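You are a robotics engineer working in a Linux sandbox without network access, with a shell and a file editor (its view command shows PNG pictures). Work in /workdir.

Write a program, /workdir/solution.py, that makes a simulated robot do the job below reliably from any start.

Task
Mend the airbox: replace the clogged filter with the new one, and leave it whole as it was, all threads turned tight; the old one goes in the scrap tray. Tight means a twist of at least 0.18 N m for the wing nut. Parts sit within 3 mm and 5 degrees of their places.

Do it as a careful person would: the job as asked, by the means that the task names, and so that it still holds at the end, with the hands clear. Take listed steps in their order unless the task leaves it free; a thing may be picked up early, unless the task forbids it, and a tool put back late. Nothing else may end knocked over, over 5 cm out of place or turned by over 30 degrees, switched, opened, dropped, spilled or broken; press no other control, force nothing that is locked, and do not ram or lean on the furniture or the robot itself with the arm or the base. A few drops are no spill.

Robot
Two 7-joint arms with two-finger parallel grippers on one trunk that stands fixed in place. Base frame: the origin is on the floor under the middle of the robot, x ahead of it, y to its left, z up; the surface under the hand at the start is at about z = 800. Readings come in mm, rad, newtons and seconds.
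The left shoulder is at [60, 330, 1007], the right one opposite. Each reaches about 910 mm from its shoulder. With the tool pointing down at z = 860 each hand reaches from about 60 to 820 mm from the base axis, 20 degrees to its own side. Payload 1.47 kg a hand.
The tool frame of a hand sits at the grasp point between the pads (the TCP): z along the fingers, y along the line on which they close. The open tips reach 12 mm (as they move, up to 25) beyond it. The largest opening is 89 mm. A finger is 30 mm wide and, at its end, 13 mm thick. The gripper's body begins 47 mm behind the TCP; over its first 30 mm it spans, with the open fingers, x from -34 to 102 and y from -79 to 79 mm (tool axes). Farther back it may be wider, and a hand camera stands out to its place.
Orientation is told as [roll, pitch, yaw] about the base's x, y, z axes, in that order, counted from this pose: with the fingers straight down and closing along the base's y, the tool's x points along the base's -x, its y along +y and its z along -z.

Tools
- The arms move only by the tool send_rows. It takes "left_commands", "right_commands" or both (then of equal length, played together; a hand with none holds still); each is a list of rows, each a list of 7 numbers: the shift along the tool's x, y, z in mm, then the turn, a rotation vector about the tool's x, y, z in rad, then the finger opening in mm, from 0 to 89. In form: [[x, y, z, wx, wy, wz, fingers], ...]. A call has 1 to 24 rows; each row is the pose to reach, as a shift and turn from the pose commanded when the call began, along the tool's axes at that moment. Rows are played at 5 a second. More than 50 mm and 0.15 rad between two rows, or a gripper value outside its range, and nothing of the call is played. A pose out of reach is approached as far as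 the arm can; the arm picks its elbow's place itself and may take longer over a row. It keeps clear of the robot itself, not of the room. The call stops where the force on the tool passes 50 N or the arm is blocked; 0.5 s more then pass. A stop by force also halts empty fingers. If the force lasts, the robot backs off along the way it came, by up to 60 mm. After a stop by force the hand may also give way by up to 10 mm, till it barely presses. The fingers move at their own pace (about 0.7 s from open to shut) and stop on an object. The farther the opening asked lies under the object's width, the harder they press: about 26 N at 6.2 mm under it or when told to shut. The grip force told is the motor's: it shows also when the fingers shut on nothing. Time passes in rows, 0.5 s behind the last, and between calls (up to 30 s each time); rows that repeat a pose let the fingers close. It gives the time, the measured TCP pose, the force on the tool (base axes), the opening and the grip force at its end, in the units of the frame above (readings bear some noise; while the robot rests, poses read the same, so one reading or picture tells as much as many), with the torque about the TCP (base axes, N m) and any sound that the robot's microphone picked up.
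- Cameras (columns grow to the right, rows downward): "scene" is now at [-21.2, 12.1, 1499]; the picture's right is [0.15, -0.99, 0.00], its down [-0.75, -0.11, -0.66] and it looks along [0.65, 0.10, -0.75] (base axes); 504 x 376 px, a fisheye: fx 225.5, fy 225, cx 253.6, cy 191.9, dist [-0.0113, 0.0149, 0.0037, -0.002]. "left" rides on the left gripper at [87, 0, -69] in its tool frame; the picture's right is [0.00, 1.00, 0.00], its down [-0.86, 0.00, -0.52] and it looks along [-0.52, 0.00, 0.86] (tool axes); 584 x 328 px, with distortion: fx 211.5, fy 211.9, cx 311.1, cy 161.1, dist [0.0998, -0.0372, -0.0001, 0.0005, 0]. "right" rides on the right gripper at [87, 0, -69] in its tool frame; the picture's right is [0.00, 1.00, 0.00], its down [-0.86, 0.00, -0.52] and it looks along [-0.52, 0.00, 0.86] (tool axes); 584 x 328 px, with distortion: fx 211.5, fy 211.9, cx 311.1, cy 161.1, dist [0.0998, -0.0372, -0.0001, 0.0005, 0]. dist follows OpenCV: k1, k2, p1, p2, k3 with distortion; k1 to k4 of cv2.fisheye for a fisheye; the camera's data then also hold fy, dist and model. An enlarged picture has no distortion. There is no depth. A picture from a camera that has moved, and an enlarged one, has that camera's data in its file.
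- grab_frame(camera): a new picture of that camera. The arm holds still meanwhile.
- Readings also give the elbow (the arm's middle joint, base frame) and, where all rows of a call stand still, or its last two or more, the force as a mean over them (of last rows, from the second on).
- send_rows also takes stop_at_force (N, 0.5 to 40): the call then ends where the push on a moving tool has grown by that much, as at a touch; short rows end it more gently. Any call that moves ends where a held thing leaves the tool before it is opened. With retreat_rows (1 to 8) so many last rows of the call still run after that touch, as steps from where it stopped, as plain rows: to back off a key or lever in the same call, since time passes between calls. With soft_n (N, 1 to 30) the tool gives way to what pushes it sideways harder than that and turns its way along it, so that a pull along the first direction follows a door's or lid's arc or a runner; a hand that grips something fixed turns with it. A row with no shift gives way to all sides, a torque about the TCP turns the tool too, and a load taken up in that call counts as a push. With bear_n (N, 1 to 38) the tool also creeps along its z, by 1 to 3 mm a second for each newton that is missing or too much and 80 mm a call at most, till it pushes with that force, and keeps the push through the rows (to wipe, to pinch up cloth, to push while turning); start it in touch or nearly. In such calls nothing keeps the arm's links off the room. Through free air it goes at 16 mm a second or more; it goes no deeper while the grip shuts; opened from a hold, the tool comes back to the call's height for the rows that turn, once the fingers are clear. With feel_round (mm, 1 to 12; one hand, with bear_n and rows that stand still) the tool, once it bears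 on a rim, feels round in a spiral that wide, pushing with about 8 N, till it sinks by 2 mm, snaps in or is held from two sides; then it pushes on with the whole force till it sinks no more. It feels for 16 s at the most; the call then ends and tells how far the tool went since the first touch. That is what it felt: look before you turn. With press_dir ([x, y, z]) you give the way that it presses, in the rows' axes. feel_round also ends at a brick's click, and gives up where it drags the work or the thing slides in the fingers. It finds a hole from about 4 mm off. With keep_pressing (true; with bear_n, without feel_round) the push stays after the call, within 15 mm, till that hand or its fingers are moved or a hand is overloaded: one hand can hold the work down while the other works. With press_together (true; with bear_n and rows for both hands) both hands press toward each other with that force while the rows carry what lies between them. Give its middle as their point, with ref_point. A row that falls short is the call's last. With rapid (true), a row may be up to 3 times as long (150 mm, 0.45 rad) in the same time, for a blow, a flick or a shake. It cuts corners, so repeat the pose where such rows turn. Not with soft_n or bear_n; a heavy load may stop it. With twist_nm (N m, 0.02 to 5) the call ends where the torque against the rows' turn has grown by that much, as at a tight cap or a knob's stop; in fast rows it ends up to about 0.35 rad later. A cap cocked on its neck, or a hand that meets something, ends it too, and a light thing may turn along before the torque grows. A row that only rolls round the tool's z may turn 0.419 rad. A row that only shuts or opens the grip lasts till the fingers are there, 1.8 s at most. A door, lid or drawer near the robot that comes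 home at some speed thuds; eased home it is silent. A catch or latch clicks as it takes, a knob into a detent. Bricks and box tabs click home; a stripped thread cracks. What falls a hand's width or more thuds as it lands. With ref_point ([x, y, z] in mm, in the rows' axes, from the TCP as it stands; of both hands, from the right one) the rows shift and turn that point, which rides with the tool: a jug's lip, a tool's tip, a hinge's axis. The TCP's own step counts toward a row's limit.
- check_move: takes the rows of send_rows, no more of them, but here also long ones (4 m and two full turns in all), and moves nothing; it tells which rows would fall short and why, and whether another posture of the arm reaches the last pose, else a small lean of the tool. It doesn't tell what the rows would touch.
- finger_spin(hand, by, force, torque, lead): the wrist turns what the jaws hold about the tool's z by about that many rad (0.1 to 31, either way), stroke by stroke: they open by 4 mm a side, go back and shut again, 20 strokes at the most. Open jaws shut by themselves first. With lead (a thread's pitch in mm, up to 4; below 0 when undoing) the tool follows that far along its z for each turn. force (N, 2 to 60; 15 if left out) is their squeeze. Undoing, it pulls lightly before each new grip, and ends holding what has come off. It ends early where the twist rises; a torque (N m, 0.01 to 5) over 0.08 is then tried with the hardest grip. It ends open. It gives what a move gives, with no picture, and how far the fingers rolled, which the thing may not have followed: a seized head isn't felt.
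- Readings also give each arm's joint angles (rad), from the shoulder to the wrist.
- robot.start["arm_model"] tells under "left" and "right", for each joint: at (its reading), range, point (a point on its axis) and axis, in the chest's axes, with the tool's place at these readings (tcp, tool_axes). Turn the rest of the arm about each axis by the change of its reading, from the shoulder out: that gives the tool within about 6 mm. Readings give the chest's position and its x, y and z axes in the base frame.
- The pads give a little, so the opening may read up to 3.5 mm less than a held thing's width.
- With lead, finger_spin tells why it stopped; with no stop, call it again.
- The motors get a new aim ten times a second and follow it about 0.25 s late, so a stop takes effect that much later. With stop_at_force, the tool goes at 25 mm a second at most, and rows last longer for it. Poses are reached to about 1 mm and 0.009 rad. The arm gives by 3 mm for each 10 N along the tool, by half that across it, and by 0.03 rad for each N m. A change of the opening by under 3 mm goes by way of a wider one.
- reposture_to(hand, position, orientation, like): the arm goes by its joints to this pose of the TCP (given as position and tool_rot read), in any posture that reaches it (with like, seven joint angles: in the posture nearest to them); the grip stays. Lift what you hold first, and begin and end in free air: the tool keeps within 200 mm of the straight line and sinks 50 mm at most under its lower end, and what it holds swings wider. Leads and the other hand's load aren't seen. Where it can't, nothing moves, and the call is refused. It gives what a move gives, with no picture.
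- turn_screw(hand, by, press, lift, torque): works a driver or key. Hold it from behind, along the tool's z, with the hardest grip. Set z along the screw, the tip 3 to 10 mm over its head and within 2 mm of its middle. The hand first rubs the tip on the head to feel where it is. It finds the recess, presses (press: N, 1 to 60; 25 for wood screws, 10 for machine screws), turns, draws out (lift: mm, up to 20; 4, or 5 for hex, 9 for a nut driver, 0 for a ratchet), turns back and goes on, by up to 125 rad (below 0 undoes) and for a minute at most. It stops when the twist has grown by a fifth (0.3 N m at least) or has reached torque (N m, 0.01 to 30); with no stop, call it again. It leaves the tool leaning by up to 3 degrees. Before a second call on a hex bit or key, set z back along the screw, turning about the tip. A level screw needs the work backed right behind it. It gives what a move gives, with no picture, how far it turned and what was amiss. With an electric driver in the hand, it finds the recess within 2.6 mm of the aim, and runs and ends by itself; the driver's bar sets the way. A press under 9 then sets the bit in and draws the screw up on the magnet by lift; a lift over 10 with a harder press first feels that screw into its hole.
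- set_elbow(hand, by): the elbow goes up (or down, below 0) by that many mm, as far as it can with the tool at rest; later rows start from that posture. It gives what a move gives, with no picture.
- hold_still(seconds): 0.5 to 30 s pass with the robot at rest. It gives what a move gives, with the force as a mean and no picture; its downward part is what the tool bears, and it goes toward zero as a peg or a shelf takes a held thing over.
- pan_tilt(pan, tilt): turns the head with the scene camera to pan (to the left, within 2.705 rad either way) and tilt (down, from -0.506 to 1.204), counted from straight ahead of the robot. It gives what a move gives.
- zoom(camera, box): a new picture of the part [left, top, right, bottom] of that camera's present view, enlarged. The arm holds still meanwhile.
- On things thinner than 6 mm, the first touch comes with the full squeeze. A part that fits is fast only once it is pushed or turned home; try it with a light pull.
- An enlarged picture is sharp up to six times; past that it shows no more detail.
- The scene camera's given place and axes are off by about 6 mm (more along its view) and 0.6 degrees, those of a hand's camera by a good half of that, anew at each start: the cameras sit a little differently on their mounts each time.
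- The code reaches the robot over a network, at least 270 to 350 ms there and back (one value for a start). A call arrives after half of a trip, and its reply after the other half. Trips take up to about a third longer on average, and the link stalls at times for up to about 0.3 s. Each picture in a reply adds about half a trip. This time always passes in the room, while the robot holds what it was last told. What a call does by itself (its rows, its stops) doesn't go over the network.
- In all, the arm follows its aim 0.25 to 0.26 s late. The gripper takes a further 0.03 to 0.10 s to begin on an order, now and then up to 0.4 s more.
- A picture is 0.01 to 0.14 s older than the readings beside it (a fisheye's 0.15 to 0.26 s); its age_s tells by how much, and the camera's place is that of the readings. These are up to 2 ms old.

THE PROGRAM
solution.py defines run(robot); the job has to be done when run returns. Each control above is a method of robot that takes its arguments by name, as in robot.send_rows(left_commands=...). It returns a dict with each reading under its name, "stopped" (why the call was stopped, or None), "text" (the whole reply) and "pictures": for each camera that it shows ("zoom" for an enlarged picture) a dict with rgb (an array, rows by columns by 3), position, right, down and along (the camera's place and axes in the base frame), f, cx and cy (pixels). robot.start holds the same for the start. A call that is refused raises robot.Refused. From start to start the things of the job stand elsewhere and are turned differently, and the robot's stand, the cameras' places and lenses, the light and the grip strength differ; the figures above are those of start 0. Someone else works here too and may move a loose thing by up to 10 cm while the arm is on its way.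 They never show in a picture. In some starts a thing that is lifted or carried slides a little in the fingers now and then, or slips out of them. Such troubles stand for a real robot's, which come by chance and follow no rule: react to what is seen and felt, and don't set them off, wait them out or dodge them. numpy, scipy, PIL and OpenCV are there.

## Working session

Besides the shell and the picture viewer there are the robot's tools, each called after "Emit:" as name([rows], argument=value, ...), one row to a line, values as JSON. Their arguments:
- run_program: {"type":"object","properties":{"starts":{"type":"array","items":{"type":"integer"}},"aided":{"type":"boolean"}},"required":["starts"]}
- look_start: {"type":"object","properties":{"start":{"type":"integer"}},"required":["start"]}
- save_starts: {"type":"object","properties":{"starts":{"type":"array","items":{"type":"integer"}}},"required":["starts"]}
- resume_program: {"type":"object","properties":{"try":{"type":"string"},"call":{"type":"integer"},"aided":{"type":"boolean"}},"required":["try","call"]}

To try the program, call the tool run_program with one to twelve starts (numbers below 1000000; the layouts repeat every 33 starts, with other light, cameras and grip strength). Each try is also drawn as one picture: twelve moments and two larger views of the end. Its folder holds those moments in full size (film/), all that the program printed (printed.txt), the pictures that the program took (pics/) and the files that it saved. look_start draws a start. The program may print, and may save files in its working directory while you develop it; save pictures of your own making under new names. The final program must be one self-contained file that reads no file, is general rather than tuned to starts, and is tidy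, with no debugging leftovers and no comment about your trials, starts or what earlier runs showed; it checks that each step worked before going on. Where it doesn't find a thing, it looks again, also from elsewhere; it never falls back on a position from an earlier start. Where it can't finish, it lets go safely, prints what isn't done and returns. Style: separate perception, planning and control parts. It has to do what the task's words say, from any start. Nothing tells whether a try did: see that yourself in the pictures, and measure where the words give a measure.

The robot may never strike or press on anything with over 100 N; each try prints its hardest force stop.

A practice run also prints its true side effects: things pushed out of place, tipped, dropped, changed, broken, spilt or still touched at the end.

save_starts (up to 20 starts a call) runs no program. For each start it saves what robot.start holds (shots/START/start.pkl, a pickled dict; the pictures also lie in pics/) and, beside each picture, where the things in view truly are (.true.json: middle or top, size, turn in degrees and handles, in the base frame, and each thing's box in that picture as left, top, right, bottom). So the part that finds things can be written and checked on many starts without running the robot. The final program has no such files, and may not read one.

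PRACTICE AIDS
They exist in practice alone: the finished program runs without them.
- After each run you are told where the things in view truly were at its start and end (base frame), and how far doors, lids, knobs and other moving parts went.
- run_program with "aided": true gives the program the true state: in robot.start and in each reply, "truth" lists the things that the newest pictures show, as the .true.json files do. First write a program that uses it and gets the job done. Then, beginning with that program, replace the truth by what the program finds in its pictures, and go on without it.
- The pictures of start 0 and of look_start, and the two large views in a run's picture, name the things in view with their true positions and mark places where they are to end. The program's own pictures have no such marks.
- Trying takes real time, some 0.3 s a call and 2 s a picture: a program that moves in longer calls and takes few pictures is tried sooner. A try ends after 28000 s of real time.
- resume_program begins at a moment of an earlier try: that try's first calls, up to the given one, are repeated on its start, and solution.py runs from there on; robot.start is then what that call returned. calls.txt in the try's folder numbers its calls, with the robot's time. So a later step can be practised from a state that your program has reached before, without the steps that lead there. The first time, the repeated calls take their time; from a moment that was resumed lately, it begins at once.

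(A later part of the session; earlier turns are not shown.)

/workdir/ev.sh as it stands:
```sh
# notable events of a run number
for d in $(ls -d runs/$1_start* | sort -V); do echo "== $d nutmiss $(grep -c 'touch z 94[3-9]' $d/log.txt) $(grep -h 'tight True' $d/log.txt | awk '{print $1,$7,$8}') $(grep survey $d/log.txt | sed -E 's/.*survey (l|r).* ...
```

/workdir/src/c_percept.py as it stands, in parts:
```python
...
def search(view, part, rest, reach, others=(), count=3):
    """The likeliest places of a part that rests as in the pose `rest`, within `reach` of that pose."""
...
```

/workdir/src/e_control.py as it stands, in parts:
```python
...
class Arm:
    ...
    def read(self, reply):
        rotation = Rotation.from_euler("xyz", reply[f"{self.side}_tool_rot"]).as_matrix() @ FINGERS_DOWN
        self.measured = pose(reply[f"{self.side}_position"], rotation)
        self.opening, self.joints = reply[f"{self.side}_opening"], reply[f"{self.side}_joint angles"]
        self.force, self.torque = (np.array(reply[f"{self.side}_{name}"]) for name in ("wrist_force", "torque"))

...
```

```bash
cd /workdir && sed -n 421,800p src/e_control.py
```

```text
    def move(self, part, wanted):
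        """Takes a part to one of the places with either arm or, failing that, to a spot where it lies better."""
        planners = [self.planner, Planner(self.idle_arm().reach, self.bench)]
        for goals, planner in itertools.product((wanted, parking, on_its_side), planners):
            if planner.plan_grasp(part, goals):
                break
        else:
            raise OutOfReach(f"no way to take the {part.name}")
        if planner is not self.planner:
            self.work_with(self.idle_arm())
        self.take(part, goals)
        if goals is on_its_side:
            self.bench.bad_spots.append(self.bench.places[part])
        if not any(map(self.put, (goals, parking, on_its_side))):
            raise Trouble(f"can't set the {part.name} down")
        if tilt_of(self.bench.places[part]) > 0.1:
            self.find(part)
        else:
            self.confirm(part, slack=(5, 5, 4, 0.05, 0.05))

    def take(self, part, goals):
        """Grips a part in a way that lets it be put in one of the places."""
        arm, bench = self.arm, self.bench
        for _ in range(4):
            plan = self.planner.plan_grasp(part, goals)
            if plan is None:
                raise Astray(f"the {part.name} lies where this arm can't take it")
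            planned, hold = plan
            bench.places[part], grip = planned, hold.grip
            self.travel(raised(hold.tool_at(planned), HOVER), grip.opening)
            arm.settle(arm.aim)
            frame = self.confirm(part)
            if apart(frame, planned) < 6 and np.linalg.norm(turn_between(frame, planned)) < 0.25:
                break
        else:
            raise Astray(f"the {part.name} doesn't stay put")
        tool = hold.tool_at(at_height(bench.at_rest(part, frame), planned[2, 3]))
        arm.follow([at_height(tool, arm.aim[2, 3])])
        if self.lower(tool, force=5, gently=0):
            blocked = arm.aim[2, 3] > tool[2, 3] + 3.5
            arm.follow([raised(arm.aim, 40 if blocked else 2)])
            if blocked:
                self.find_loose_things()
                raise Astray(f"the fingers met something on their way to the {part.name}")
        with suppress(Astray):
            tool = shifted(tool, part.middle(self.confirm(part, reach=6)) - part.middle(frame))
        if 1.2 < apart(tool, arm.aim) < 10:
            arm.follow([at_height(tool, arm.aim[2, 3])], pace=3, stop_at_force=5)
        if part is NUT and tilt_of(frame) > 1:
            self.lower(raised(arm.aim, -4), force=3)    # down to the bench, or a finger rides over the lower wing
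        arm.set_grip(max(grip.width - 15, 0))
        if not grip.fits(arm.opening):
            arm.set_grip(grip.opening)
            raise Astray(f"the fingers didn't close on the {part.name}")
        arm.hold = hold

    def carry_along(self, route, **options):
        """Moves with a part in hand; raises Astray where it has slipped out."""
        whole = self.arm.follow(route, **options)
        self.check_hold()
        return whole

    def check_hold(self):
        arm, hold = self.arm, self.arm.hold
        if arm.opening < max(hold.grip.width - 5, 1.2):
            self.bench.places[hold.part], arm.hold = at_height(hold.part_at(arm.aim), self.bench.height), None
            raise Astray(f"the {hold.part.name} slipped out of the fingers")

    def release(self):
        """Opens the fingers and lifts them off the part."""
        arm, hold = self.arm, self.arm.hold
        arm.set_grip(hold.grip.opening)
        arm.hold = None
        arm.follow([raised(arm.aim, HOVER)], pace=20)

    def put(self, goals):
        """Carries the held part to one of the places, sets it down by feel and lets go; tells whether it could."""
        arm, bench, part = self.arm, self.bench, self.arm.hold.part
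        if bench.on_stud(bench.places[part]) and not self.carry_along([raised(arm.aim, 10)], pace=4, stop_at_force=12):
            self.release()
            raise Stuck(f"the {part.name} doesn't come off")
        for _ in range(5):
            goal, route = self.planner.choose_place(arm.aim, arm.hold, goals)
            if goal is None:
                break
            if not self.carry_along(route, pace=26, **self.caution(route)):
                continue
            arm.hold = self.lookout.in_hand(arm)
            if self.fit(goal) if bench.on_stud(goal) else self.set_down(goal):
                bench.places[part], tool = goal, arm.hold.tool_at(goal)
                self.release()
                arm.settle(at_height(tool, arm.aim[2, 3]))
                return True
        return False

    def foot_height(self):
        return self.arm.hold.part_at(self.arm.measured)[2, 3] - self.bench.height

    def lower_part(self, frame, **options):
        touched = self.lower(self.arm.hold.tool_at(frame), **options)
        self.check_hold()
        return touched

    def tray_stayed(self):
        """Looks past the held part at the tray; tells whether it is still where it was."""
        arm, bench = self.arm, self.bench
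        before = bench.places[TRAY]
        for rise in (0, 70):
            self.carry_along([raised(arm.aim, rise)])
            now = self.lookout.measure(arm, TRAY, before, reach=115, slack=free_slack(TRAY)[:5])
            if now is not None:
                bench.places[TRAY] = bench.at_rest(TRAY, now)
                break
        return apart(before, bench.places[TRAY]) < 12

    def set_down(self, goal):
        """Lowers the held part onto the bench or into the tray; tells whether it stands there."""
        arm, bench = self.arm, self.bench
        if bench.in_tray(arm.hold.part, goal) and not self.tray_stayed():
            return False
        self.carry_along([at_height(arm.hold.tool_at(goal), arm.aim[2, 3])])
        if self.lower_part(raised(goal, -8), force=3, gently=16):
            floor = goal[2, 3] - bench.height
            if self.foot_height() > floor + 5:
                arm.hold = self.lookout.in_hand(arm)
            if self.foot_height() < floor + 6:
                return True
        bench.bad_spots.append(goal)
        return False

    def fit(self, goal):
        """Lowers the held part over the stud, feeling round for the hole; tells whether it went on."""
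        arm, bench, part = self.arm, self.bench, self.arm.hold.part
        offsets = [np.zeros(3)] + [radius * heading(2 * np.pi * 2 * index / count)
                                   for radius, count in ((1.3, 5), (2.6, 9)) for index in range(count)]
        self.carry_along([at_height(arm.hold.tool_at(goal), arm.aim[2, 3])])
        for offset in offsets:
            frame = shifted(goal, offset)
            above = arm.hold.tool_at(at_height(frame, bench.height + FIRST_TOUCH[part] + 5))
            self.carry_along([above], pace=12)
            arm.settle(above)
            if self.slide_on(frame):
                return True
            self.carry_along([at_height(arm.aim, above[2, 3])], pace=12)
            arm.hold = self.lookout.in_hand(arm)
            if self.foot_height() < FIRST_TOUCH[part]:
                return False
        return False

    def slide_on(self, frame):
        """Lowers the held part straight to its seat; tells whether it is then on the stud."""
        part = self.arm.hold.part
        threaded = at_height(frame, self.bench.height + THREADED[part])
        if self.lower_part(threaded, gently=np.inf):
            return False
        for force in (4, 9):
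            self.lower_part(raised(frame, -5), force=force)
            if self.foot_height() < SEATS[part] + 3:
                return True
        # The hand gives way after a touch, which may have drawn the part back to the stud's tip.
        return self.foot_height() < THREADED[part] + 1 or not self.lower_part(threaded, force=9, gently=np.inf)

    def park(self, part):
        self.bring(part, parking, lambda frame: self.planner.stands_free(part, frame))

    def scrap(self, part):
        self.bring(part, in_the_tray, lambda frame: self.bench.in_tray(part, frame))

    def seat(self, part):
        self.bring(part, on_the_stud, lambda frame: self.bench.seated(part, frame))

    # ---- turning the nut

    def see_nut(self):
        """The nut's pose on the stud."""
        bench = self.bench
        expected = bench.places[NUT][2, 3] - bench.height
        for wind in (0.0, 1.2, -1.2):
            self.look_from(carry(bench.box, 110 * UP), 60, wind)
            nut = self.lookout.measure(self.arm, NUT, bench.seat(expected), reach=3, slack=(1, 1, 3, 0.02, 0.02))
            if nut is not None and apart(nut, bench.box) < 4:
                height = np.clip(nut[2, 3] - bench.height, NUT_SEAT, NUT_LOOSE)
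                return bench.seat(min((NUT_SEAT, NUT_LOOSE, height + 1.5), key=lambda z: abs(z - height)), yaw_of(nut))
        raise Astray("the wing nut isn't on the stud")

    def go_to_nut(self):
        """Puts the open fingers round the nut, along its wings."""
        arm, bench = self.arm, self.bench
        middle = bench.seat(0, arm.reach.spin_for(bench.box[:3, 3], 0))
        bench.places[NUT] = nearest_turn(self.see_nut(), middle)
        tool = grasp(NUT, BY_HUB).tool_at(bench.places[NUT])
        self.travel(raised(tool, 25), BY_HUB.opening)
        arm.settle(raised(tool, 25))
        if self.lower(tool, force=5, gently=0):
            raise Astray("the fingers can't get round the wing nut")

    def leave_nut(self):
        """Opens the fingers and lifts them off the nut, noting how it stands."""
        arm = self.arm
        nut = grasp(NUT, BY_HUB).part_at(arm.aim)
        self.bench.places[NUT] = self.bench.seat(np.clip(nut[2, 3] - self.bench.height, NUT_SEAT, NUT_LOOSE), yaw_of(nut))
        arm.set_grip(max(BY_HUB.opening, arm.opening + 8))
        arm.follow([raised(arm.aim, 30)])

    def stroke(self, angle, press=0.0, **options):
        """Grips the nut and turns it along its thread; above 0 undoes. Tells whether it turned all the way."""
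        count = 1 + int(abs(angle) / 0.4)
        rows = [[0, 0, 0, 0, 0, 0, 0]] * 2 + [[0, 0, press, 0, 0, 0, 0]] * bool(press)
        rows += [[0, 0, press - PITCH * part / (2 * np.pi), 0, 0, -part, 0]
                 for part in np.linspace(0, angle, count + 1)[1:]]
        whole = self.arm.send(rows + rows[-1:], **options)
        if abs(self.arm.opening - BY_HUB.width) > 4:
            raise Astray("the fingers don't hold the wing nut by its hub")
        return whole

    def wind_back(self, angle, rise=0.0):
        """Opens the fingers and turns them back for the next stroke."""
        rows = [[0, 0, -rise, 0, 0, -part, BY_HUB.opening] for part in np.linspace(0, angle, 2 + int(abs(angle) / 0.4))]
        self.arm.send([[0, 0, 0, 0, 0, 0, BY_HUB.opening]] * bool(rise) + rows)

    def nut_is_free(self):
        """Pulls lightly at the held nut."""
        self.arm.send([[0, 0, -4.5, 0, 0, 0, 0]] * 4)
        free = self.arm.force[2] > -2.8
        self.arm.send([[0, 0, 4.5, 0, 0, 0, 0]])
        return free

    def unscrew(self):
        arm = self.arm
        top = grasp(NUT, BY_HUB).tool_at(self.bench.seat(NUT_LOOSE))[2, 3]
        for count in range(30):
            self.stroke(np.pi / 2 - arm.reach.wind(arm.aim))
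            if (count % 4 == 3 or arm.aim[2, 3] > top - 0.4) and self.nut_is_free():
                return
            self.wind_back(-np.pi, rise=min(0, top - arm.aim[2, 3]))
        raise Stuck("the wing nut doesn't come loose")

    def start_thread(self):
        arm = self.arm
        self.stroke(-np.pi / 2 - arm.reach.wind(arm.aim), press=1.2, twist_nm=0.25)
        self.wind_back(np.pi, rise=1.2)
        for press in (1.2, 1.5, 1.8, 2.1, 2.4):
            self.stroke(-np.pi / 2 - arm.reach.wind(arm.aim), press=press, twist_nm=0.25)
            self.wind_back(np.pi, rise=press)
            arm.set_grip(0)
            if not self.nut_is_free():
                return
        raise Astray("the wing nut's thread doesn't catch")

    def screw_tight(self):
        arm = self.arm
        if self.bench.places[NUT][2, 3] > self.bench.height + NUT_LOOSE - 1:
            self.start_thread()
        for _ in range(24):
            if not self.stroke(-np.pi / 2 - arm.reach.wind(arm.aim), twist_nm=0.22) and self.pull_tight():
                return
            self.wind_back(np.pi)
        raise Astray("the wing nut doesn't get tight")

    def pull_tight(self):
        """Turns on in small steps, reading the twist; False where the wrist has to go back first."""
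        arm = self.arm
        while arm.reach.wind(arm.aim) > -2.5:
            if not arm.send([[0, 0, 0, 0, 0, 0.11, 0]] * 3):
                return False
            if arm.torque[2] > TIGHT:
                arm.send([[0, 0, 0, 0, 0, 0.02, 0]] * 3)
                if arm.torque[2] > TIGHT - 0.05:
                    return True
        return False

    def turn_nut(self, action):
        if self.arm.reach.stretch(pose(carry(self.bench.box, 180 * UP), FINGERS_DOWN)) > MOST_STRETCH:
            self.work_with(self.idle_arm())
        self.go_to_nut()
        try:
            action()
        finally:
            self.leave_nut()

    # ---- the job

    def remove_nut(self):
        bench = self.bench
        for _ in range(4):
            try:
                if bench.on_stud(bench.places[NUT]):
                    self.turn_nut(self.unscrew)
                    bench.places[NUT] = self.see_nut()
                self.park(NUT)
                return
            except (Astray, Stuck):
                self.find(NUT)
            except OutOfReach:
                if not bench.on_stud(bench.places[NUT]):
                    return
        raise Trouble("the wing nut doesn't come off")

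    def free_nut(self):
        """Moves the nut out of a cramped spot. The emptier the airbox, the more room there is for that."""
        with suppress(OutOfReach):
            self.park(NUT)

    def refit(self, part):
        self.free_nut()
        self.seat(part)

    def seat_nut(self):
        """A nut that has fallen close to the airbox may be in reach only with the cover off."""
        try:
            self.seat(NUT)
        except OutOfReach:
            self.park(COVER)
            self.refit(COVER)
            self.seat(NUT)

    def refit_nut(self):
        for _ in range(5):
            try:
                self.seat_nut()
                self.turn_nut(self.screw_tight)
                if self.see_nut()[2, 3] < self.bench.height + NUT_SEAT + 4.5:
                    return
                self.remove_nut()
            except Astray:
                self.find(NUT)
        raise Trouble("the wing nut doesn't get tight on the cover")

    def check_scrap(self):
        """Makes sure that the clogged filter is still in the tray."""
        for part in (TRAY, OLD_FILTER):
            self.find(part)
        self.scrap(OLD_FILTER)

    def let_go(self):
        """Sets down whatever is held and takes the hand clear."""
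        if self.arm is None:
            return
        if self.arm.hold:
            with suppress(Trouble):
                self.put(parking)
        if self.arm.hold:
            self.lower(self.arm.hold.tool_at(self.bench.places[self.arm.hold.part]), force=3)
            self.release()
        self.withdraw()


def run(robot):
    mechanic = Mechanic(robot)
    steps = [("find the things", mechanic.get_ready),
             ("take off the wing nut", mechanic.remove_nut),
             ("take off the cover", lambda: mechanic.park(COVER)),
             ("put the clogged filter in the scrap tray", lambda: mechanic.scrap(OLD_FILTER)),
             ("put in the new filter", lambda: mechanic.refit(NEW_FILTER)),
             ("put the cover back", lambda: mechanic.refit(COVER)),
             ("put the wing nut back and turn it tight", mechanic.refit_nut),
             ("check that the clogged filter is in the tray", mechanic.check_scrap)]
    for index, (_, step) in enumerate(steps):
        try:
            step()
        except (Trouble, robot.Refused) as trouble:
            print(f"Stopped: {trouble}. Not done: {'; '.join(name for name, _ in steps[index:])}.")
            break
    else:
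        print("The airbox is mended.")
    with suppress(robot.Refused):
        mechanic.let_go()
```

```bash
cd /workdir && cat src/c_percept.py; cat hook.py
```

```text
# ================================================================ perception

def ramp(value, zero, one):
    return np.clip((value - zero) / (one - zero), 0, 1)


def sample(image, pixels):
    """The nearest pixel's value; the image's border stands for all that lies outside it."""
    columns = np.clip(pixels[..., 0] + 0.5, 0, image.shape[1] - 1).astype(np.int32)
    rows = np.clip(pixels[..., 1] + 0.5, 0, image.shape[0] - 1).astype(np.int32)
    return image.take(rows * image.shape[1] + columns)


def framed(image):
    image[[0, -1]] = image[:, [0, -1]] = 0
    return image


class View:
    """A picture with its camera. `hiding` lists (part, pose) of what stands in the way."""

    def __init__(self, picture, frame=None, hiding=()):
        self.picture, self.hiding = picture, list(hiding)
        self.frame = self.given_frame(picture) if frame is None else frame
        self.size = np.array(picture["rgb"].shape[1::-1])
        self.focal = np.array([picture["f"], picture.get("fy", picture["f"])])
        self.centre = np.array([picture["cx"], picture["cy"]])
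        self._edges, self._colours = {}, {}

    @staticmethod
    def given_frame(picture):
        axes = np.column_stack([picture[name] for name in ("right", "down", "along")])
        return pose(picture["position"], Rotation.from_matrix(axes).as_matrix())

    @property
    def eye(self):
        return self.frame[:3, 3]

    def project(self, points, shifts=None):
        """The pixels of points; with shifts, a row of them for each shift."""
        local = np.moveaxis(carry(inverse(self.frame), points), -1, 0)
        if shifts is not None:
            steps = (shifts @ self.frame[:3, :3]).T
            local = np.add(local[:, None], steps[..., None], dtype=np.float32, order="C")
        x, y, z = local
        model, k = self.picture.get("model"), self.picture.get("dist")
        if model is None:
            scale = 1 / np.maximum(z, 1.0)
        else:
            off_axis = np.hypot(x, y) + 1e-9
            angle = np.minimum(np.arctan2(off_axis, z), 1.55)
            if model == "fisheye":
                scale = angle * np.polyval([*k[::-1], 1], angle ** 2) / off_axis
            else:
                scale = np.tan(angle) * np.polyval([k[4], k[1], k[0], 1], np.minimum(np.tan(angle), 1.6) ** 2) / off_axis
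        columns, rows = (scale * part * float(f) + float(c) for part, f, c in zip((x, y), self.focal, self.centre))
        return np.moveaxis(np.stack([columns, rows]), 0, -1)

    def contains(self, pixels, margin=2):
        width, height = map(float, self.size - 1 - margin)
        return (pixels.min(-1) >= margin) & (pixels[..., 0] <= width) & (pixels[..., 1] <= height)

    def pixels_per_mm(self, point):
        steps = self.project(point + np.eye(3)) - self.project(point)
        return np.sqrt(np.prod(np.linalg.svd(steps, compute_uv=False)))

    def edge_field(self, blur=0.0):
        """Edges as complex numbers: the angle is twice that of the gradient, the size is 0 to 1."""
        blur = round(blur * 2) / 2
        if blur not in self._edges:
            if blur:
                sharp = self.edge_field()
                parts = cv2.GaussianBlur(np.dstack([sharp.real, sharp.imag]), (0, 0), blur)
                field = (parts[..., 0] + 1j * parts[..., 1]) * np.hypot(1, blur / 1.5)
                field /= np.maximum(abs(field), 1)
            else:
                image = cv2.GaussianBlur(np.sqrt(self.picture["rgb"].astype(np.float32) + 8), (0, 0), 0.8)
                gradient = cv2.Scharr(image, -1, 1, 0) / 32 + 1j * cv2.Scharr(image, -1, 0, 1) / 32
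                energy = np.mean(abs(gradient) ** 2, -1)
                field = np.mean(gradient ** 2, -1) / (energy + 4 * np.median(energy) + 0.01)
            self._edges[blur] = framed(field.astype(np.complex64))
        return self._edges[blur]

    def colour(self, name):
        """How well each pixel fits a colour's name, from -1 to 1."""
        if not self._colours:
            image = cv2.GaussianBlur(self.picture["rgb"].astype(np.float32) / 255, (0, 0), 0.7)
            hue, strength, value = np.moveaxis(cv2.cvtColor(image, cv2.COLOR_RGB2HSV), -1, 0)
            hue, grey = wrap(hue, 360), ramp(strength * value / (value + 0.15), 0.35, 0.18)
            fits = {"red": ramp(hue, -20, -8) * ramp(hue, 32, 24) * ramp(strength, 0.2, 0.36),
                    "brown": ramp(hue, -20, -8) * ramp(hue, 34, 26) * ramp(strength, 0.12, 0.25) * ramp(value, 0.8, 0.6),
                    "yellow": ramp(hue, 26, 34) * ramp(hue, 70, 55) * ramp(strength, 0.22, 0.4),
                    "grey": grey, "pale": grey * ramp(value, 0.15, 0.3)}
            self._colours = {key: framed(2 * fit - 1) for key, fit in fits.items()}
        return self._colours[name]


SIGHT_STEPS = np.concatenate([np.arange(1.5, 20, 1.2), np.arange(20, 50, 2.5), np.arange(50, 150, 5.0)])


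def in_sight(view, points, things):
    """Which points no thing, given as (part, pose), hides from the camera."""
    rays = points[:, None] + unit(view.eye - points)[:, None] * SIGHT_STEPS[:, None]
    hidden = np.zeros(len(points), bool)
    for part, frame in things:
        hidden[~hidden] = part.holds(carry(inverse(frame), rays[~hidden])).any(1)
    return ~hidden


def visible_edges(view, part, frame, others=(), most=None):
    """Points and directions of the part's edges that face the camera, and which of them nothing hides."""
    points, directions = part.edges(carry(inverse(frame), view.eye))
    every = 1 + len(points) // (2 * most) if most else 1
    points, directions = carry(frame, points[::every]), directions[::every] @ frame[:3, :3].T
    facing = in_sight(view, points, [(part, frame)])
    points, directions = points[facing], directions[facing]
    return points, directions, in_sight(view, points, [*others, *view.hiding])


def edge_normals(view, points, directions):
    along = view.project(points + directions) - view.project(points)
    return unit(along[:, ::-1] * [1, -1])


def doubled(normals):
    """Times an edge field's value, this gives how well that edge lies across the normal."""
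    return ((normals[..., 0] - 1j * normals[..., 1]) ** 2).astype(np.complex64)


def match(view, part, frame, others=(), shifts=np.zeros((1, 3)), blur=0.0, most=None):
    """How well edges and colours fit the part at a pose, and at shifts from it; each up to 1.

    What is hidden doesn't count, as long as a third of the part shows.
    """
    def mean(image, points, seen, factor=1.0):
        pixels = view.project(points[seen], shifts)
        shown = np.maximum(view.contains(pixels).sum(1), len(points) / 3 + 1)
        return (sample(image, pixels) * factor).real.sum(1) / shown

    points, directions, seen = visible_edges(view, part, frame, others, most)
    edges = mean(view.edge_field(blur), points, seen, doubled(edge_normals(view, points[seen], directions[seen])))
    colours = []
    for name, skin in part.skins():
        skin = carry(frame, skin[::1 + len(skin) // (most or 400)])
        skin = skin[in_sight(view, skin, [(part, frame)])]
        colours.append(mean(view.colour(name), skin, in_sight(view, skin, [*others, *view.hiding])))
    return edges, np.mean(colours, 0) if colours else np.ones(len(shifts))


def likeness(view, part, frame, others=(), **options):
    edges, colours = match(view, part, frame, others, **options)
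    return np.maximum(edges, 0) * ramp(colours, -0.6, 0.6)


def refine(views, part, frame, slack, others=(), reach=3.0):
    """Moves a pose till the part's edges lie on those of the pictures.

    slack tells how far the pose may be off: along x, y, z (mm) and about them (rad).
    reach (mm) is how far from an expected edge a real one is sought at first.
    """
    slack = np.maximum(np.asarray(slack, float), 1e-6)
    pivot = part.middle(frame)
    change = np.zeros(6)

    def moved():
        return pose(pivot + change[:3], turn(change[3:])) @ shifted(frame, -pivot)

    for width in np.geomspace(reach, 0.25, 6):
        before = moved()
        outlines = [visible_edges(view, part, before, others) for view in views]
        for _ in range(5):
            since = moved() @ inverse(before)
            normal_matrix, right_side = np.diag(slack ** -2.0), -change / slack ** 2
            for view, (points, directions, seen) in zip(views, outlines):
                points, directions = carry(since, points[seen]), directions[seen] @ since[:3, :3].T
                pixels, normals = view.project(points), edge_normals(view, points, directions)
                miss, weight = nearest_edges(view, pixels, normals, max(width * view.pixels_per_mm(pivot), 1.0))
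                slope = np.stack([np.sum((view.project(points + axis) - pixels) * normals, 1) for axis in np.eye(3)], 1)
                slope = np.hstack([slope, np.cross(points - pivot - change[:3], slope)])
                normal_matrix += slope.T @ (slope * weight[:, None])
                right_side += slope.T @ (weight * miss)
            change += np.linalg.solve(normal_matrix, right_side)
    return moved()


def nearest_edges(view, pixels, normals, spread):
    """How far along each normal the picture has an edge, in pixels, and the weight that this deserves."""
    offsets = np.linspace(-2.5, 2.5, 2 * int(2.5 * spread) + 5) * spread
    probes = pixels[:, None] + normals[:, None] * offsets[:, None]
    field = map_coordinates(view.edge_field(), [probes[..., 1], probes[..., 0]], order=1)
    support = np.maximum((field * doubled(normals)[:, None]).real, 0) ** 2 * np.exp(-0.5 * (offsets / spread) ** 2)
    weight = support.max(1, initial=0) * view.contains(pixels, spread) / (5 * spread) ** 2
    return support @ offsets / (support.sum(1) + 1e-6), weight


@dataclass
class Sighting:
    frame: np.ndarray
    score: float


def has_colour(view, part, centre, reach):
    """Whether the part's colours show near a place, as much as a part there would give."""
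    steps = np.arange(-reach, reach + 1, 4.0)
    pixels = view.project(centre + np.stack(np.meshgrid(steps, steps, [-part.height / 2, part.height / 2]), -1))
    return all(np.sum(sample(view.colour(name), pixels) > 0) * 16 > 0.15 * part.radius ** 2 for name, _ in part.skins())


def search(view, part, rest, reach, others=(), count=3):
    """The likeliest places of a part that rests as in the pose `rest`, within `reach` of that pose."""
    middle = part.middle(rest)
    step = max(part.radius / 9, min(1.2 / view.pixels_per_mm(middle), 6.0))
    period = 2 * np.pi if np.sin(tilt_of(rest)) > 0.1 else part.period
    swing = part.radius if part.period else part.height * np.sin(tilt_of(rest)) * 0.6
    yaws = np.linspace(0, period, 1 + int(period * swing / (1.6 * step)), endpoint=False)
    tiles = int(np.ceil(7 * reach / np.linalg.norm(view.eye - middle)))
    half = reach / tiles
    steps = np.linspace(-half, half, 2 * int(half / step) + 3)
    shifts = np.stack(np.meshgrid(steps, steps, [0]), -1).reshape(-1, 3)
    found = []
    for x, y in itertools.product(np.linspace(half - reach, reach - half, tiles), repeat=2):
        centre = middle + (x, y, 0)
        if not has_colour(view, part, centre, half + part.radius):
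            continue
        for yaw in yaws:
            frame = upright(centre, yaw) @ shifted(rest, -middle)
            scores = likeness(view, part, frame, shifts=shifts, blur=0.5 * step * view.pixels_per_mm(centre), most=150)
            found.append(Sighting(shifted(frame, shifts[scores.argmax()]), scores.max()))
    best = []
    for sighting in sorted(found, key=lambda sighting: -sighting.score):
        if len(best) < count and all(apart(sighting.frame, other.frame) > part.radius / 2 for other in best):
            best.append(sighting)
    for sighting in best:
        sighting.frame = refine([view], part, sighting.frame, (9, 9, 3, 0, 0, 0.2 * bool(period)), others, step)
        sighting.score = likeness(view, part, sighting.frame, others)[0]
    return sorted(best, key=lambda sighting: -sighting.score)


def search_fallen(view, part, near, reach, box, others):
    """The likeliest poses of a part that may lie in any way, on the bench or caught on the airbox."""
    rests = [(resting(part, near, *way), reach) for way in TUMBLES[part]]
    if part is NUT:
        ways = itertools.product([(0, 0), *TUMBLES[NUT]], [(8, 70), (COVER_SEAT + 61, 40), (NUT_SEAT, 16)])
    else:
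        ways = itertools.product([(tilt, 0) for tilt in (0, 0.25, 0.55, 0.85, 1.15, 1.5)], [(4, 90), (30, 60), (58, 40)])
    if part is not TRAY and np.linalg.norm(near - box[:3, 3]) < reach + 60:
        rests += [(resting(part, carry(box, height * UP), *way), width) for way, (height, width) in ways]
    found = [sighting for rest, width in rests for sighting in search(view, part, rest, width, others, count=1)]
    best = sorted(found, key=lambda sighting: -sighting.score)[:8]
    for sighting in best:
        for _ in range(2):
            sighting.frame = refine([view], part, sighting.frame, free_slack(part), others, reach=part.radius / 8)
        sighting.score = likeness(view, part, sighting.frame, others)[0]
    return sorted(best, key=lambda sighting: -sighting.score)


def pin_down(views, part, guess, others):
    """The pose that suits close views best: the guess, or the part lying at that spot in another way."""
    floor = np.array([*part.middle(guess)[:2], part.bottom(guess)])
    ways = [(0, 0)] + TUMBLES[part] * (part is NUT)
    starts = [guess] + [sighting.frame for way, view in itertools.product(ways, views)
                        for sighting in search(view, part, resting(part, floor, *way), 14, others, count=1)]
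    frames = [refine(views, part, start, free_slack(part), others) for start in starts]
    return max((Sighting(frame, np.mean([likeness(view, part, frame, others) for view in views]))
                for frame in frames), key=lambda sighting: sighting.score)


def free_slack(part):
    """How far a roughly known pose may be off. The tray can only stand flat on the bench."""
    return (9, 9, 0.5, 0, 0, 0.2) if part is TRAY else (9, 9, 9, 0.2, 0.2, 0.2)


def agreed(sightings, tolerance=45.0):
    """Of sightings from several cameras, the one that the others back best; its score is their sum."""
    backed = [Sighting(one.frame, one.score + sum(other.score for other in sightings
                                                  if apart(one.frame, other.frame) < tolerance))
              for one in sightings]
    return max(backed, key=lambda sighting: sighting.score, default=None)


def search_in_hand(view, part, held):
    """The pose of a held part in the tool's frame. It may have slid along the pads, or swung between them."""
    pad = np.array([0, 0, 18.0])
    shifts = np.stack(np.meshgrid(np.arange(-12, 12.1), [0], np.arange(-6, 24.1)), -1).reshape(-1, 3)
    blur = 0.5 * view.pixels_per_mm(pad)
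    spins = np.arange(-0.3, 0.31, 0.15) if part.period else [0]
    starts = []
    for swing, spin in itertools.product(np.arange(-0.5, 0.51, 0.1), spins):
        frame = pose(pad, turn((0, swing, 0))) @ shifted(held, -pad) @ upright((0, 0, 0), spin)
        scores = likeness(view, part, frame, shifts=shifts, blur=blur, most=150)
        starts.append(Sighting(shifted(frame, shifts[scores.argmax()]), scores.max()))
    slack = np.array([0.8, 0.5, 0.8, 0.01, 0.1, 0.2 * bool(part.period)])
    frames = [(held, 0.0), (refine([view], part, held, slack, reach=1.5), 0.05)]
    frames += [(refine([view], part, start.frame, slack * (2, 1, 4, 1, 1.5, 1), reach=1.5), 0.13)
               for start in sorted(starts, key=lambda start: -start.score)[:3]]
    return max((Sighting(frame, likeness(view, part, frame)[0] - doubt) for frame, doubt in frames),
               key=lambda one: one.score)


def bench_edges(views, centre):
    """Long straight edges in the bench's plane, as (outward direction, distance from the centre).

    The bench ends somewhere, so the clearest line always counts.
    """
    angles, distances = np.radians(np.arange(0, 360, 1.5)), np.arange(85, 400, 3.0)
    outward, along = heading(angles), heading(angles + np.pi / 2)[:, None, None]
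    points = centre + outward[:, None, None] * distances[:, None, None] + along * np.arange(-195, 200, 10.0)[:, None]
    support = shown = 0
    for view in views:
        pixels = view.project(points)
        normals = unit((view.project(points + along) - pixels)[..., ::-1] * [1, -1])
        response = (sample(view.edge_field(1.0), pixels) * doubled(normals)).real.sum(-1)
        support = support + maximum_filter(response, (1, 3))
        shown = shown + view.contains(pixels).sum(-1)
    strength = support / (shown + points.shape[2])
    peaks = (strength > 0.7 * strength.max()) & (strength == maximum_filter(strength, (13, 7), mode=("wrap", "nearest")))
    return [(outward[row], distances[column]) for row, column in zip(*np.nonzero(peaks))]


def clutter(views, point, radius):
    """How busy the bench looks round a point, from 0 to 1, in the view that shows it calmest."""
    disc = point + (np.linspace(0.2, 1, 5)[:, None, None] * radius * heading(np.arange(0, 6.2, 0.3))).reshape(-1, 3)
    levels = [abs(sample(view.edge_field(1.0), view.project(disc))).mean()
              for view in views if view.contains(view.project(disc)).all()]
    return min(levels, default=1.0)


def calibrate(mount, tools, seen, box, bench):
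    """The camera's true mount and the airbox's true pose.

    tools are the tool's poses from which the airbox was seen, and seen its poses in the camera's frame.
    """
    def unpack(values):
        return mount @ pose(values[:3], turn(values[3:6])), upright(box[:3, 3] + values[6:9], yaw_of(box) + values[9])

    def misses(values):
        camera, airbox = unpack(values)
        terms = [values[:3] / 4, values[3:6] / 0.007, [(airbox[2, 3] - bench) / 0.4]]
        for tool, relative in zip(tools, seen):
            estimate = tool @ camera @ relative
            terms.append((carry(estimate, 95 * UP) - carry(airbox, 95 * UP)) / 0.7)
            terms.append(turn_between(airbox, estimate) / 0.007)
        return np.concatenate(terms)

    rough = least_squares(misses, np.zeros(10), x_scale="jac", loss="soft_l1")
    fit = least_squares(misses, rough.x, x_scale="jac", loss="cauchy", f_scale=2.5)
    return unpack(fit.x)



# ---------------- development hook (never in the final file)
import pickle as _pk, time as _tm, traceback as _tb
np.set_printoptions(precision=2,suppress=True,linewidth=220)
_S=dict(t=0,truth={},n=0,call=0,depth=0,tt={},ev=[],f=open('log.txt','w'))
_NAMES={'wing nut':'wing nut','cover':'grey airbox cover','new filter':'new filter','clogged filter':'clogged filter','scrap tray':'scrap tray'}
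def _ps(T): return 'None' if T is None else '[%.1f %.1f %.1f y%.0f t%.1f]'%(*T[:3,3],np.degrees(yaw_of(T)),np.degrees(tilt_of(T)))
def _tr(part):
    t=_S['truth'].get(_NAMES.get(part.name))
    return '' if t is None else 'TRUE[%d %d %d y%d t%d]@%d'%(*t['centre'][:2],t['foot_top_z'][0],t['yaw'],t['tilt'],_S['tt'][t['name']])
def _log(*a): print('%3d %5.1f'%(_S['call'],_S['t']),' '*_S['depth'],*a,flush=True,file=_S['f'])
class _Proxy:
    def __init__(s,r): s._r=r; s.start=r.start; s.Refused=r.Refused
    def __getattr__(s,n):
        f=getattr(s._r,n)
        def g(**k):
            try: r=f(**k)
            except s.Refused as e: _log('REFUSED',n,e); raise
            _S['call']+=1; _S['t']=r.get('time_s',_S['t'])
            for t in r.get('truth',[]):
                if 'centre' in t:
                    o=_S['truth'].get(t['name']); m=_S.get('m'); h=m and m.arm and m.arm.hold
                    if o and t['name'] in _NAMES.values() and not(h and _NAMES[h.part.name]==t['name']) and np.linalg.norm(np.subtract(o['centre'],t['centre']))>6: _log('JUMP',t['name'],o['centre'],'->',t['centre'],'tilt',t['tilt'])
                    _S['truth'][t['name']]=t; _S['tt'][t['name']]=_S['call']
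            x=[l for l in r['text'].split('\n') if any(w in l for w in('out of reach','sound','heard','thud','click','crack'))]
            st=r.get('stopped')
            if st and ('changed by as much' in st or 'torque grew' in st): st=None
            if st or x: _log('!',n,(st or '')[:150],x or '')
            return r
        return g
def _wrap(cls,name,after=None,before=None):
    f=getattr(cls,name); static=isinstance(cls.__dict__[name],staticmethod)
    def g(*a,**k):
        if before: before(*a,**k)
        _S['depth']+=1
        try: r=f(*a,**k)
        except Trouble as e:
            if not getattr(e,'told',0): e.told=1; _log('EXC',name,type(e).__name__,e)
            raise
        finally: _S['depth']-=1
        if after: after(r,*a,**k)
        return r
    setattr(cls,name,staticmethod(g) if static else g)
def _save(v,arm,*a,**k):
    _S['n']+=1; _S['view']=v
    _pk.dump(dict(picture={**v.picture,'rgb':cv2.imencode('.png',v.picture['rgb'])[1]},frame=v.frame,tool=arm.aim,measured=arm.measured,opening=arm.opening,truth=dict(_S['truth']),things=[(p.name,f) for p,f in _S['m'].bench.places.items()],box=_S['m'].bench.box,hold=arm.hold and (arm.hold.part.name,arm.hold.tool)),open('v%03d.pkl'%_S['call'],'wb'))
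_wrap(Arm,'close_up',_save); _wrap(Arm,'overview',_save)
_wrap(Lookout,'measure',lambda r,s,arm,p,g,**k:_log('measure',p.name,_ps(r),'%.2f'%(likeness(_S['view'],p,g if r is None else r,s.bench.things(p)+([(arm.hold.part,arm.hold.part_at(arm.aim))] if arm.hold else []))[0]),'guess',_ps(g),_tr(p)))
_wrap(Lookout,'in_hand',lambda r,arm:_log('in_hand',r.part.name,'d',inverse(r.tool)[:3,3]-inverse(arm.hold.tool)[:3,3],'rot',np.degrees(Rotation.from_matrix(r.tool[:3,:3].T@arm.hold.tool[:3,:3]).as_rotvec()),_ps(r.part_at(arm.aim)),'%.2f'%likeness(_S['view'],r.part,r.part_at(arm.aim))[0],'open',arm.opening,_tr(r.part)))
_wrap(Lookout,'find_all',lambda r,s,a:_log('found',_ps(s.bench.box),[(p.name,_ps(f)) for p,f in s.bench.places.items()]))
_cal=calibrate
def calibrate(mount,tools,seen,box,bench):
    m,b=_cal(mount,tools,seen,box,bench)
    _S['cal']=(inverse(mount)@m,[carry(t@m@s,95*UP)-carry(b,95*UP) for t,s in zip(tools,seen)])
    return m,b
_wrap(Mechanic,'survey',lambda r,s:_log('survey',s.arm.side,_ps(s.bench.box),_tr(COVER),'mount',_S['cal'][0][:3,3],'n',len(_S['cal'][1]),'res %.1f'%np.std(_S['cal'][1]),'edges',[(round(np.degrees(np.arctan2(o[1],o[0]))),int(d)) for o,d in s.bench.edges]))
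_wrap(Mechanic,'find',lambda r,s,p:_log('find',p.name,_ps(s.bench.places[p]),_tr(p)))
_wrap(Mechanic,'take',lambda r,s,p,pl:_log('TOOK',p.name,'g%d tilt %.0f wind %.1f stretch %.2f'%([g is s.arm.hold.grip for g in GRIPS[p]].index(True),180-np.degrees(tilt_of(s.arm.hold.tool)),s.arm.reach.wind(s.arm.aim),s.arm.reach.stretch(s.arm.aim)),'open',s.arm.opening,'F',s.arm.force,'q',s.arm.joints))
_wrap(Mechanic,'release',lambda r,s:_log('PUT',_S['p'].name,_ps(s.bench.places[_S['p']]),_tr(_S['p'])),lambda s:_S.update(p=s.arm.hold.part))
_wrap(Mechanic,'put'); _wrap(Mechanic,'move'); _wrap(Mechanic,'work_with',lambda r,s,a:_log('ARM',a.side)); _wrap(Mechanic,'turn_nut'); _wrap(Mechanic,'see_nut'); _wrap(Mechanic,'bring'); _wrap(Mechanic,'travel')
_wrap(Mechanic,'lower',lambda r,s,t,**k:r and _log('touch z %.1f of %.1f'%(s.arm.measured[2,3],t[2,3]),'F',s.arm.force,_tr(s.arm.hold.part) if s.arm.hold else ''))
_wrap(Mechanic,'stroke',lambda r,s,a,**k:_log('stroke %.2f z %.1f'%(a,s.arm.aim[2,3]),r,'open',s.arm.opening,'F',s.arm.force,'T',s.arm.torque[2],_tr(NUT)))
_wrap(Mechanic,'nut_is_free',lambda r,s:_log('free',r))
_wrap(Mechanic,'pull_tight',lambda r,s:_log('tight',r,s.arm.torque,s.arm.force,_tr(NUT)))
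_init=Mechanic.__init__
def _i(s,robot): _S['m']=s; _init(s,robot)
Mechanic.__init__=_i
_run=run
def run(robot):
    _S['rng']=np.random.default_rng(int(robot.start['pictures']['scene']['rgb'].sum()))
    if '_inject' in globals(): _inject()
    t=_tm.process_time(); _run(_Proxy(robot)); _log('END cpu %.0f'%(_tm.process_time()-t),[_tr(p) for p in(NUT,COVER,NEW_FILTER,OLD_FILTER,TRAY)])

_pin=pin_down
def pin_down(views,part,guess,others):
    r=_pin(views,part,guess,others); _log('pin',part.name,_ps(r.frame),'%.2f'%r.score,'guess',_ps(guess),_tr(part)); return r
```

```bash
cd /workdir && ls runs | tail -8; bash ev.sh 033 "TOOK|PUT" 40 | cut -c1-190; cat cramp.py
```

```text
032_start119
032_start120
032_start121
032_start122
033_start16
033_start21
033_start4
033_start6
== runs/033_start4 nutmiss 0  l n 9 res 0.4 edges [(180, 139)]
115 249.6 TOOK wing nut g0 tilt 0 wind -1.6 stretch 0.66 open 14.9 F [-1.2 0.3 0.5]
120 262.6 ! send_rows stopped in row 17 (left hand): the held thing left the tool 
120 262.6 EXC put Astray the wing nut slipped out of the fingers
121 263.9 ! send_rows stopped in row 2 (left hand): the held thing left the tool 
139 299.6 TOOK wing nut g0 tilt 10 wind 0.1 stretch 0.72 open 14.9 F [-0.1 0.9 -0.3]
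144 310.6 PUT wing nut [535.9 416.9 814.1 y72 t0.0] TRUE[536 423 795 y-115 t23]@144
165 381.9 TOOK wing nut g2 tilt 10 wind 1.0 stretch 0.60 open 3.7 F [-0.5 0.3 0.4]
172 397.1 PUT wing nut [520.0 504.9 800.1 y21 t0.0] TRUE[520 505 800 y-159 t0]@172
183 416.4 TOOK wing nut g3 tilt 0 wind 1.6 stretch 0.65 open 37.1 F [ 0.5 -0.6 -0.4]
184 421.0 ! send_rows stopped in row 19 (left hand): the held thing left the tool ['heard: thud']
205 488.6 TOOK wing nut g4 tilt 90 wind 1.1 stretch 0.65 open 36.8 F [-0.7 0.5 2.2]
212 504.2 PUT wing nut [517.3 541.0 804.0 y136 t31.5] TRUE[516 539 800 y-44 t0]@212
231 545.0 TOOK wing nut g3 tilt 40 wind 0.4 stretch 0.45 open 36.6 F [ 0.1 0.9 -0.1]
232 548.8 ! send_rows stopped in row 15 (left hand): the held thing left the tool ['heard: thud, thud, thud']
233 549.8 JUMP wing nut [220.0, 338.0, 15.0] -> [235.0, 279.0, 7.0] tilt 90
434 1442.4 EXC travel OutOfReach the arm can't get to where it has to work
443 1492.8 EXC travel OutOfReach the arm can't get to where it has to work
476 1658.7 ! reposture_to stopped (left hand): the force on the tool passed its limit at 50 N (the readings are from after the stop) 
477 1660.0 EXC travel OutOfReach the arm can't get to where it has to work
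481 1686.9 EXC travel OutOfReach the arm can't get to where it has to work
516 1854.2 EXC find Trouble can't find the wing nut
== runs/033_start6 nutmiss 0  l n 9 res 0.6 edges [(135, 136), (-135, 352)]
115 251.2 TOOK wing nut g0 tilt 10 wind 1.4 stretch 0.88 open 15.2 F [-1.6 0.2 -0.1]
123 268.6 PUT wing nut [756.5 253.9 799.9 y-6 t0.0] TRUE[757 254 800 y174 t0]@123
134 284.8 TOOK wing nut g2 tilt 10 wind 0.0 stretch 0.93 open 3.7 F [0.4 0.1 0.7]
139 296.2 PUT wing nut [691.0 61.1 813.9 y-79 t0.0] TRUE[696 58 800 y146 t0]@139
156 333.7 JUMP wing nut [696.0, 58.0, 809.0] -> [689.0, -6.0, 809.0] tilt 0
158 334.7 measure wing nut None 0.00 guess [695.0 57.0 799.9 y146 t0.0] TRUE[689 -6 800 y149 t0]@158
160 338.7 EXC take Astray the fingers didn't close on the wing nut
178 375.4 TOOK wing nut g2 tilt 0 wind -0.1 stretch 0.95 open 3.6 F [0.8 0.3 0.3]
183 387.3 PUT wing nut [704.5 173.9 813.9 y86 t0.0] TRUE[710 178 800 y133 t0]@183
203 428.3 TOOK wing nut g3 tilt 0 wind 1.0 stretch 0.93 open 36.8 F [-0.6 0.6 0. ]
210 443.8 PUT wing nut [730.8 223.2 799.9 y171 t0.0] TRUE[730 224 800 y169 t0]@210
222 464.4 TOOK wing nut g1 tilt 0 wind -0.0 stretch 0.95 open 15.1 F [-0.1 0.6 -0.4]
227 476.3 PUT wing nut [586.7 100.4 824.7 y-108 t63.0] TRUE[598 102 808 y-95 t0]@227
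281 662.2 EXC move OutOfReach no way to take the wing nut
290 696.5 TOOK cover g0 tilt 20 wind -0.2 stretch 0.75 open 37.0 F [0.7 0. 0.3]
298 715.2 PUT cover [703.4 -18.2 799.9 y0 t0.0] TRUE[704 -19 800 y-135 t0]@298
309 736.8 JUMP wing nut [598.0, 102.0, 817.0] -> [596.0, 109.0, 818.0] tilt 8
309 736.8 TOOK wing nut g6 tilt 0 wind -2.2 stretch 0.78 open 8.9 F [-3.9 1.2 4.9]
334 823.2 EXC move Trouble can't set the wing nut down
337 828.3 PUT wing nut [599.3 102.4 806.8 y85 t0.0] TRUE[535 142 800 y-166 t0]@337
== runs/033_start16 nutmiss 0  r n 9 res 0.4 edges [(135, 139)]
111 244.4 TOOK wing nut g0 tilt 0 wind 1.5 stretch 0.80 open 14.6 F [-0.3 -0.3 0.3]
119 262.2 PUT wing nut [671.7 -95.5 800.0 y21 t0.0] TRUE[671 -96 800 y-159 t0]@119
130 279.2 TOOK wing nut g2 tilt 0 wind -0.0 stretch 0.92 open 3.7 F [ 0.5 -0.2 -0.1]
135 290.4 PUT wing nut [558.4 -116.9 814.0 y-40 t0.0] TRUE[560 -119 795 y139 t25]@135
146 336.7 EXC move OutOfReach no way to take the wing nut
155 363.3 TOOK cover g0 tilt 0 wind -0.5 stretch 0.79 open 36.3 F [-0.5 0.2 0. ]
163 379.4 PUT cover [687.7 -131.8 800.0 y0 t0.0] TRUE[687 -132 800 y-135 t0]@163
165 380.4 EXC move OutOfReach no way to take the wing nut
== runs/033_start21 nutmiss 0  l n 9 res 0.6 edges [(135, 142)]
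111 246.4 TOOK wing nut g0 tilt 10 wind 1.5 stretch 0.81 open 14.7 F [0.6 0.5 0.8]
119 264.7 PUT wing nut [417.9 -24.6 800.0 y-45 t0.0] TRUE[418 -25 800 y135 t0]@119
131 286.9 TOOK wing nut g3 tilt 0 wind -1.6 stretch 0.67 open 36.8 F [ 0.4 -0.1 -0.5]
132 290.1 ! send_rows stopped in row 11 (left hand): the held thing left the tool ['heard: thud']
369 1359.1 EXC find Trouble can't find the wing nut

def _run(robot):
    m=Mechanic(robot); rng=_S['rng']; b=m.bench; t0=_tm.process_time()
    find=Mechanic.find
    def limited(s,p):
        if _S['call']>520 or _tm.process_time()-t0>900: raise Trouble('harness limit')
        find(s,p)
    Mechanic.find=limited
    def mess(tilt):
        sky=m.planner.skyline(without=NUT); pl=[]
        while len(pl)<14:
            pt=b.box[:3,3]+rng.uniform(60,82)*heading(rng.uniform(0,7))
            if b.rim(pt)>100 and sky.headroom(pt+UP+NUT.cloud*(.4,.4,0),0)>0: pl.append(Place(upright(pt+14*UP,rng.uniform(0,7)),60*len(pl),60,tilt))
        goals=lambda p,q,f:pl
        keep=list(GRIPS[NUT]); GRIPS[NUT][:]=keep[:4]
        try:
            if not m.planner.plan_grasp(NUT,goals): _log('MESS none'); return
            m.take(NUT,goals); goal,route=m.planner.choose_place(m.arm.aim,m.arm.hold,goals)
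            m.carry_along(route); m.lower_part(goal,gently=0); b.places[NUT]=goal; m.release()
        except Astray: pass
        finally: GRIPS[NUT][:]=keep
        m.withdraw(); t=_S['truth']['wing nut']; _log('MESS',_tr(NUT),carry(inverse(b.box),t['centre'])); m.find(NUT)
    try:
        m.get_ready(); m.turn_nut(m.unscrew); b.places[NUT]=m.see_nut(); m.park(NUT)
        for tilt in (0,0,1.1,0,1.1):
            if _S['call']>400: break
            mess(tilt)
            try: m.park(NUT)
            except OutOfReach: m.park(COVER); m.park(NUT); m.seat(COVER)
            _log('FREED',_tr(NUT))
    except Trouble as e: print('Stopped',e); _log('STOPPED',e)
    m.let_go()
```

```bash
cd /workdir && cat > gs.py <<'E'
import glob,re,collections,sys
st=collections.defaultdict(lambda:[0,0,[]])
for d in sorted(glob.glob('runs/*_start*')):
    n=int(d[5:8])
    if n<int(sys.argv[1]): continue
    try: L=open(d+'/log.txt').read().split('\n')
    except: continue
    cur=None
    for l in L:
        m=re.search(r'TOOK (wing nut|cover|new filter|clogged filter) (g\d) tilt (\d+)',l)
        if m: cur=(m[1],m[2]); st[cur][0]+=1; tl=m[3]; continue
        if cur and ('left the tool' in l or 'slipped out' in l): st[cur][1]+=1; st[cur][2].append(d[5:].replace('start','')+':'+l.split()[0]+'/t'+tl); cur=None
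        if ' PUT ' in l: cur=None
for k,v in sorted(st.items()): print(k,v[0],v[1],v[2][-9:])
E
python3 gs.py 18
```

```text
('clogged filter', 'g0') 59 9 ['025_0:156/t0', '025_17:152/t0', '025_17:173/t0', '025_23:197/t0', '025_23:217/t60', '025_28:160/t30', '025_5:156/t0', '025_5:177/t0', '026_51:151/t0']
('clogged filter', 'g1') 5 0 []
('cover', 'g0') 147 27 ['025_32:477/t0', '025_4:201/t0', '025_4:282/t0', '025_4:576/t0', '025_5:238/t0', '025_9:133/t10', '026_34:151/t10', '028_104:139/t0', '028_105:196/t10']
('cover', 'g1') 7 0 []
('cover', 'g2') 3 0 []
('new filter', 'g0') 78 21 ['025_25:209/t30', '025_25:420/t0', '025_32:433/t0', '025_4:181/t0', '025_4:514/t0', '025_4:534/t0', '025_4:557/t0', '027_14:237/t40', '028_101:171/t10']
('new filter', 'g1') 4 1 ['027_8:376/t60']
('wing nut', 'g0') 124 20 ['026_34:113/t0', '026_35:214/t0', '028_102:222/t0', '028_102:292/t0', '028_103:154/t0', '028_104:324/t0', '028_105:236/t10', '028_108:113/t0', '033_4:120/t0']
('wing nut', 'g1') 2 0 []
('wing nut', 'g2') 6 0 []
('wing nut', 'g3') 9 3 ['033_21:132/t0', '033_4:184/t0', '033_4:232/t40']
('wing nut', 'g4') 8 0 []
('wing nut', 'g5') 6 0 []
('wing nut', 'g6') 1 0 []
```

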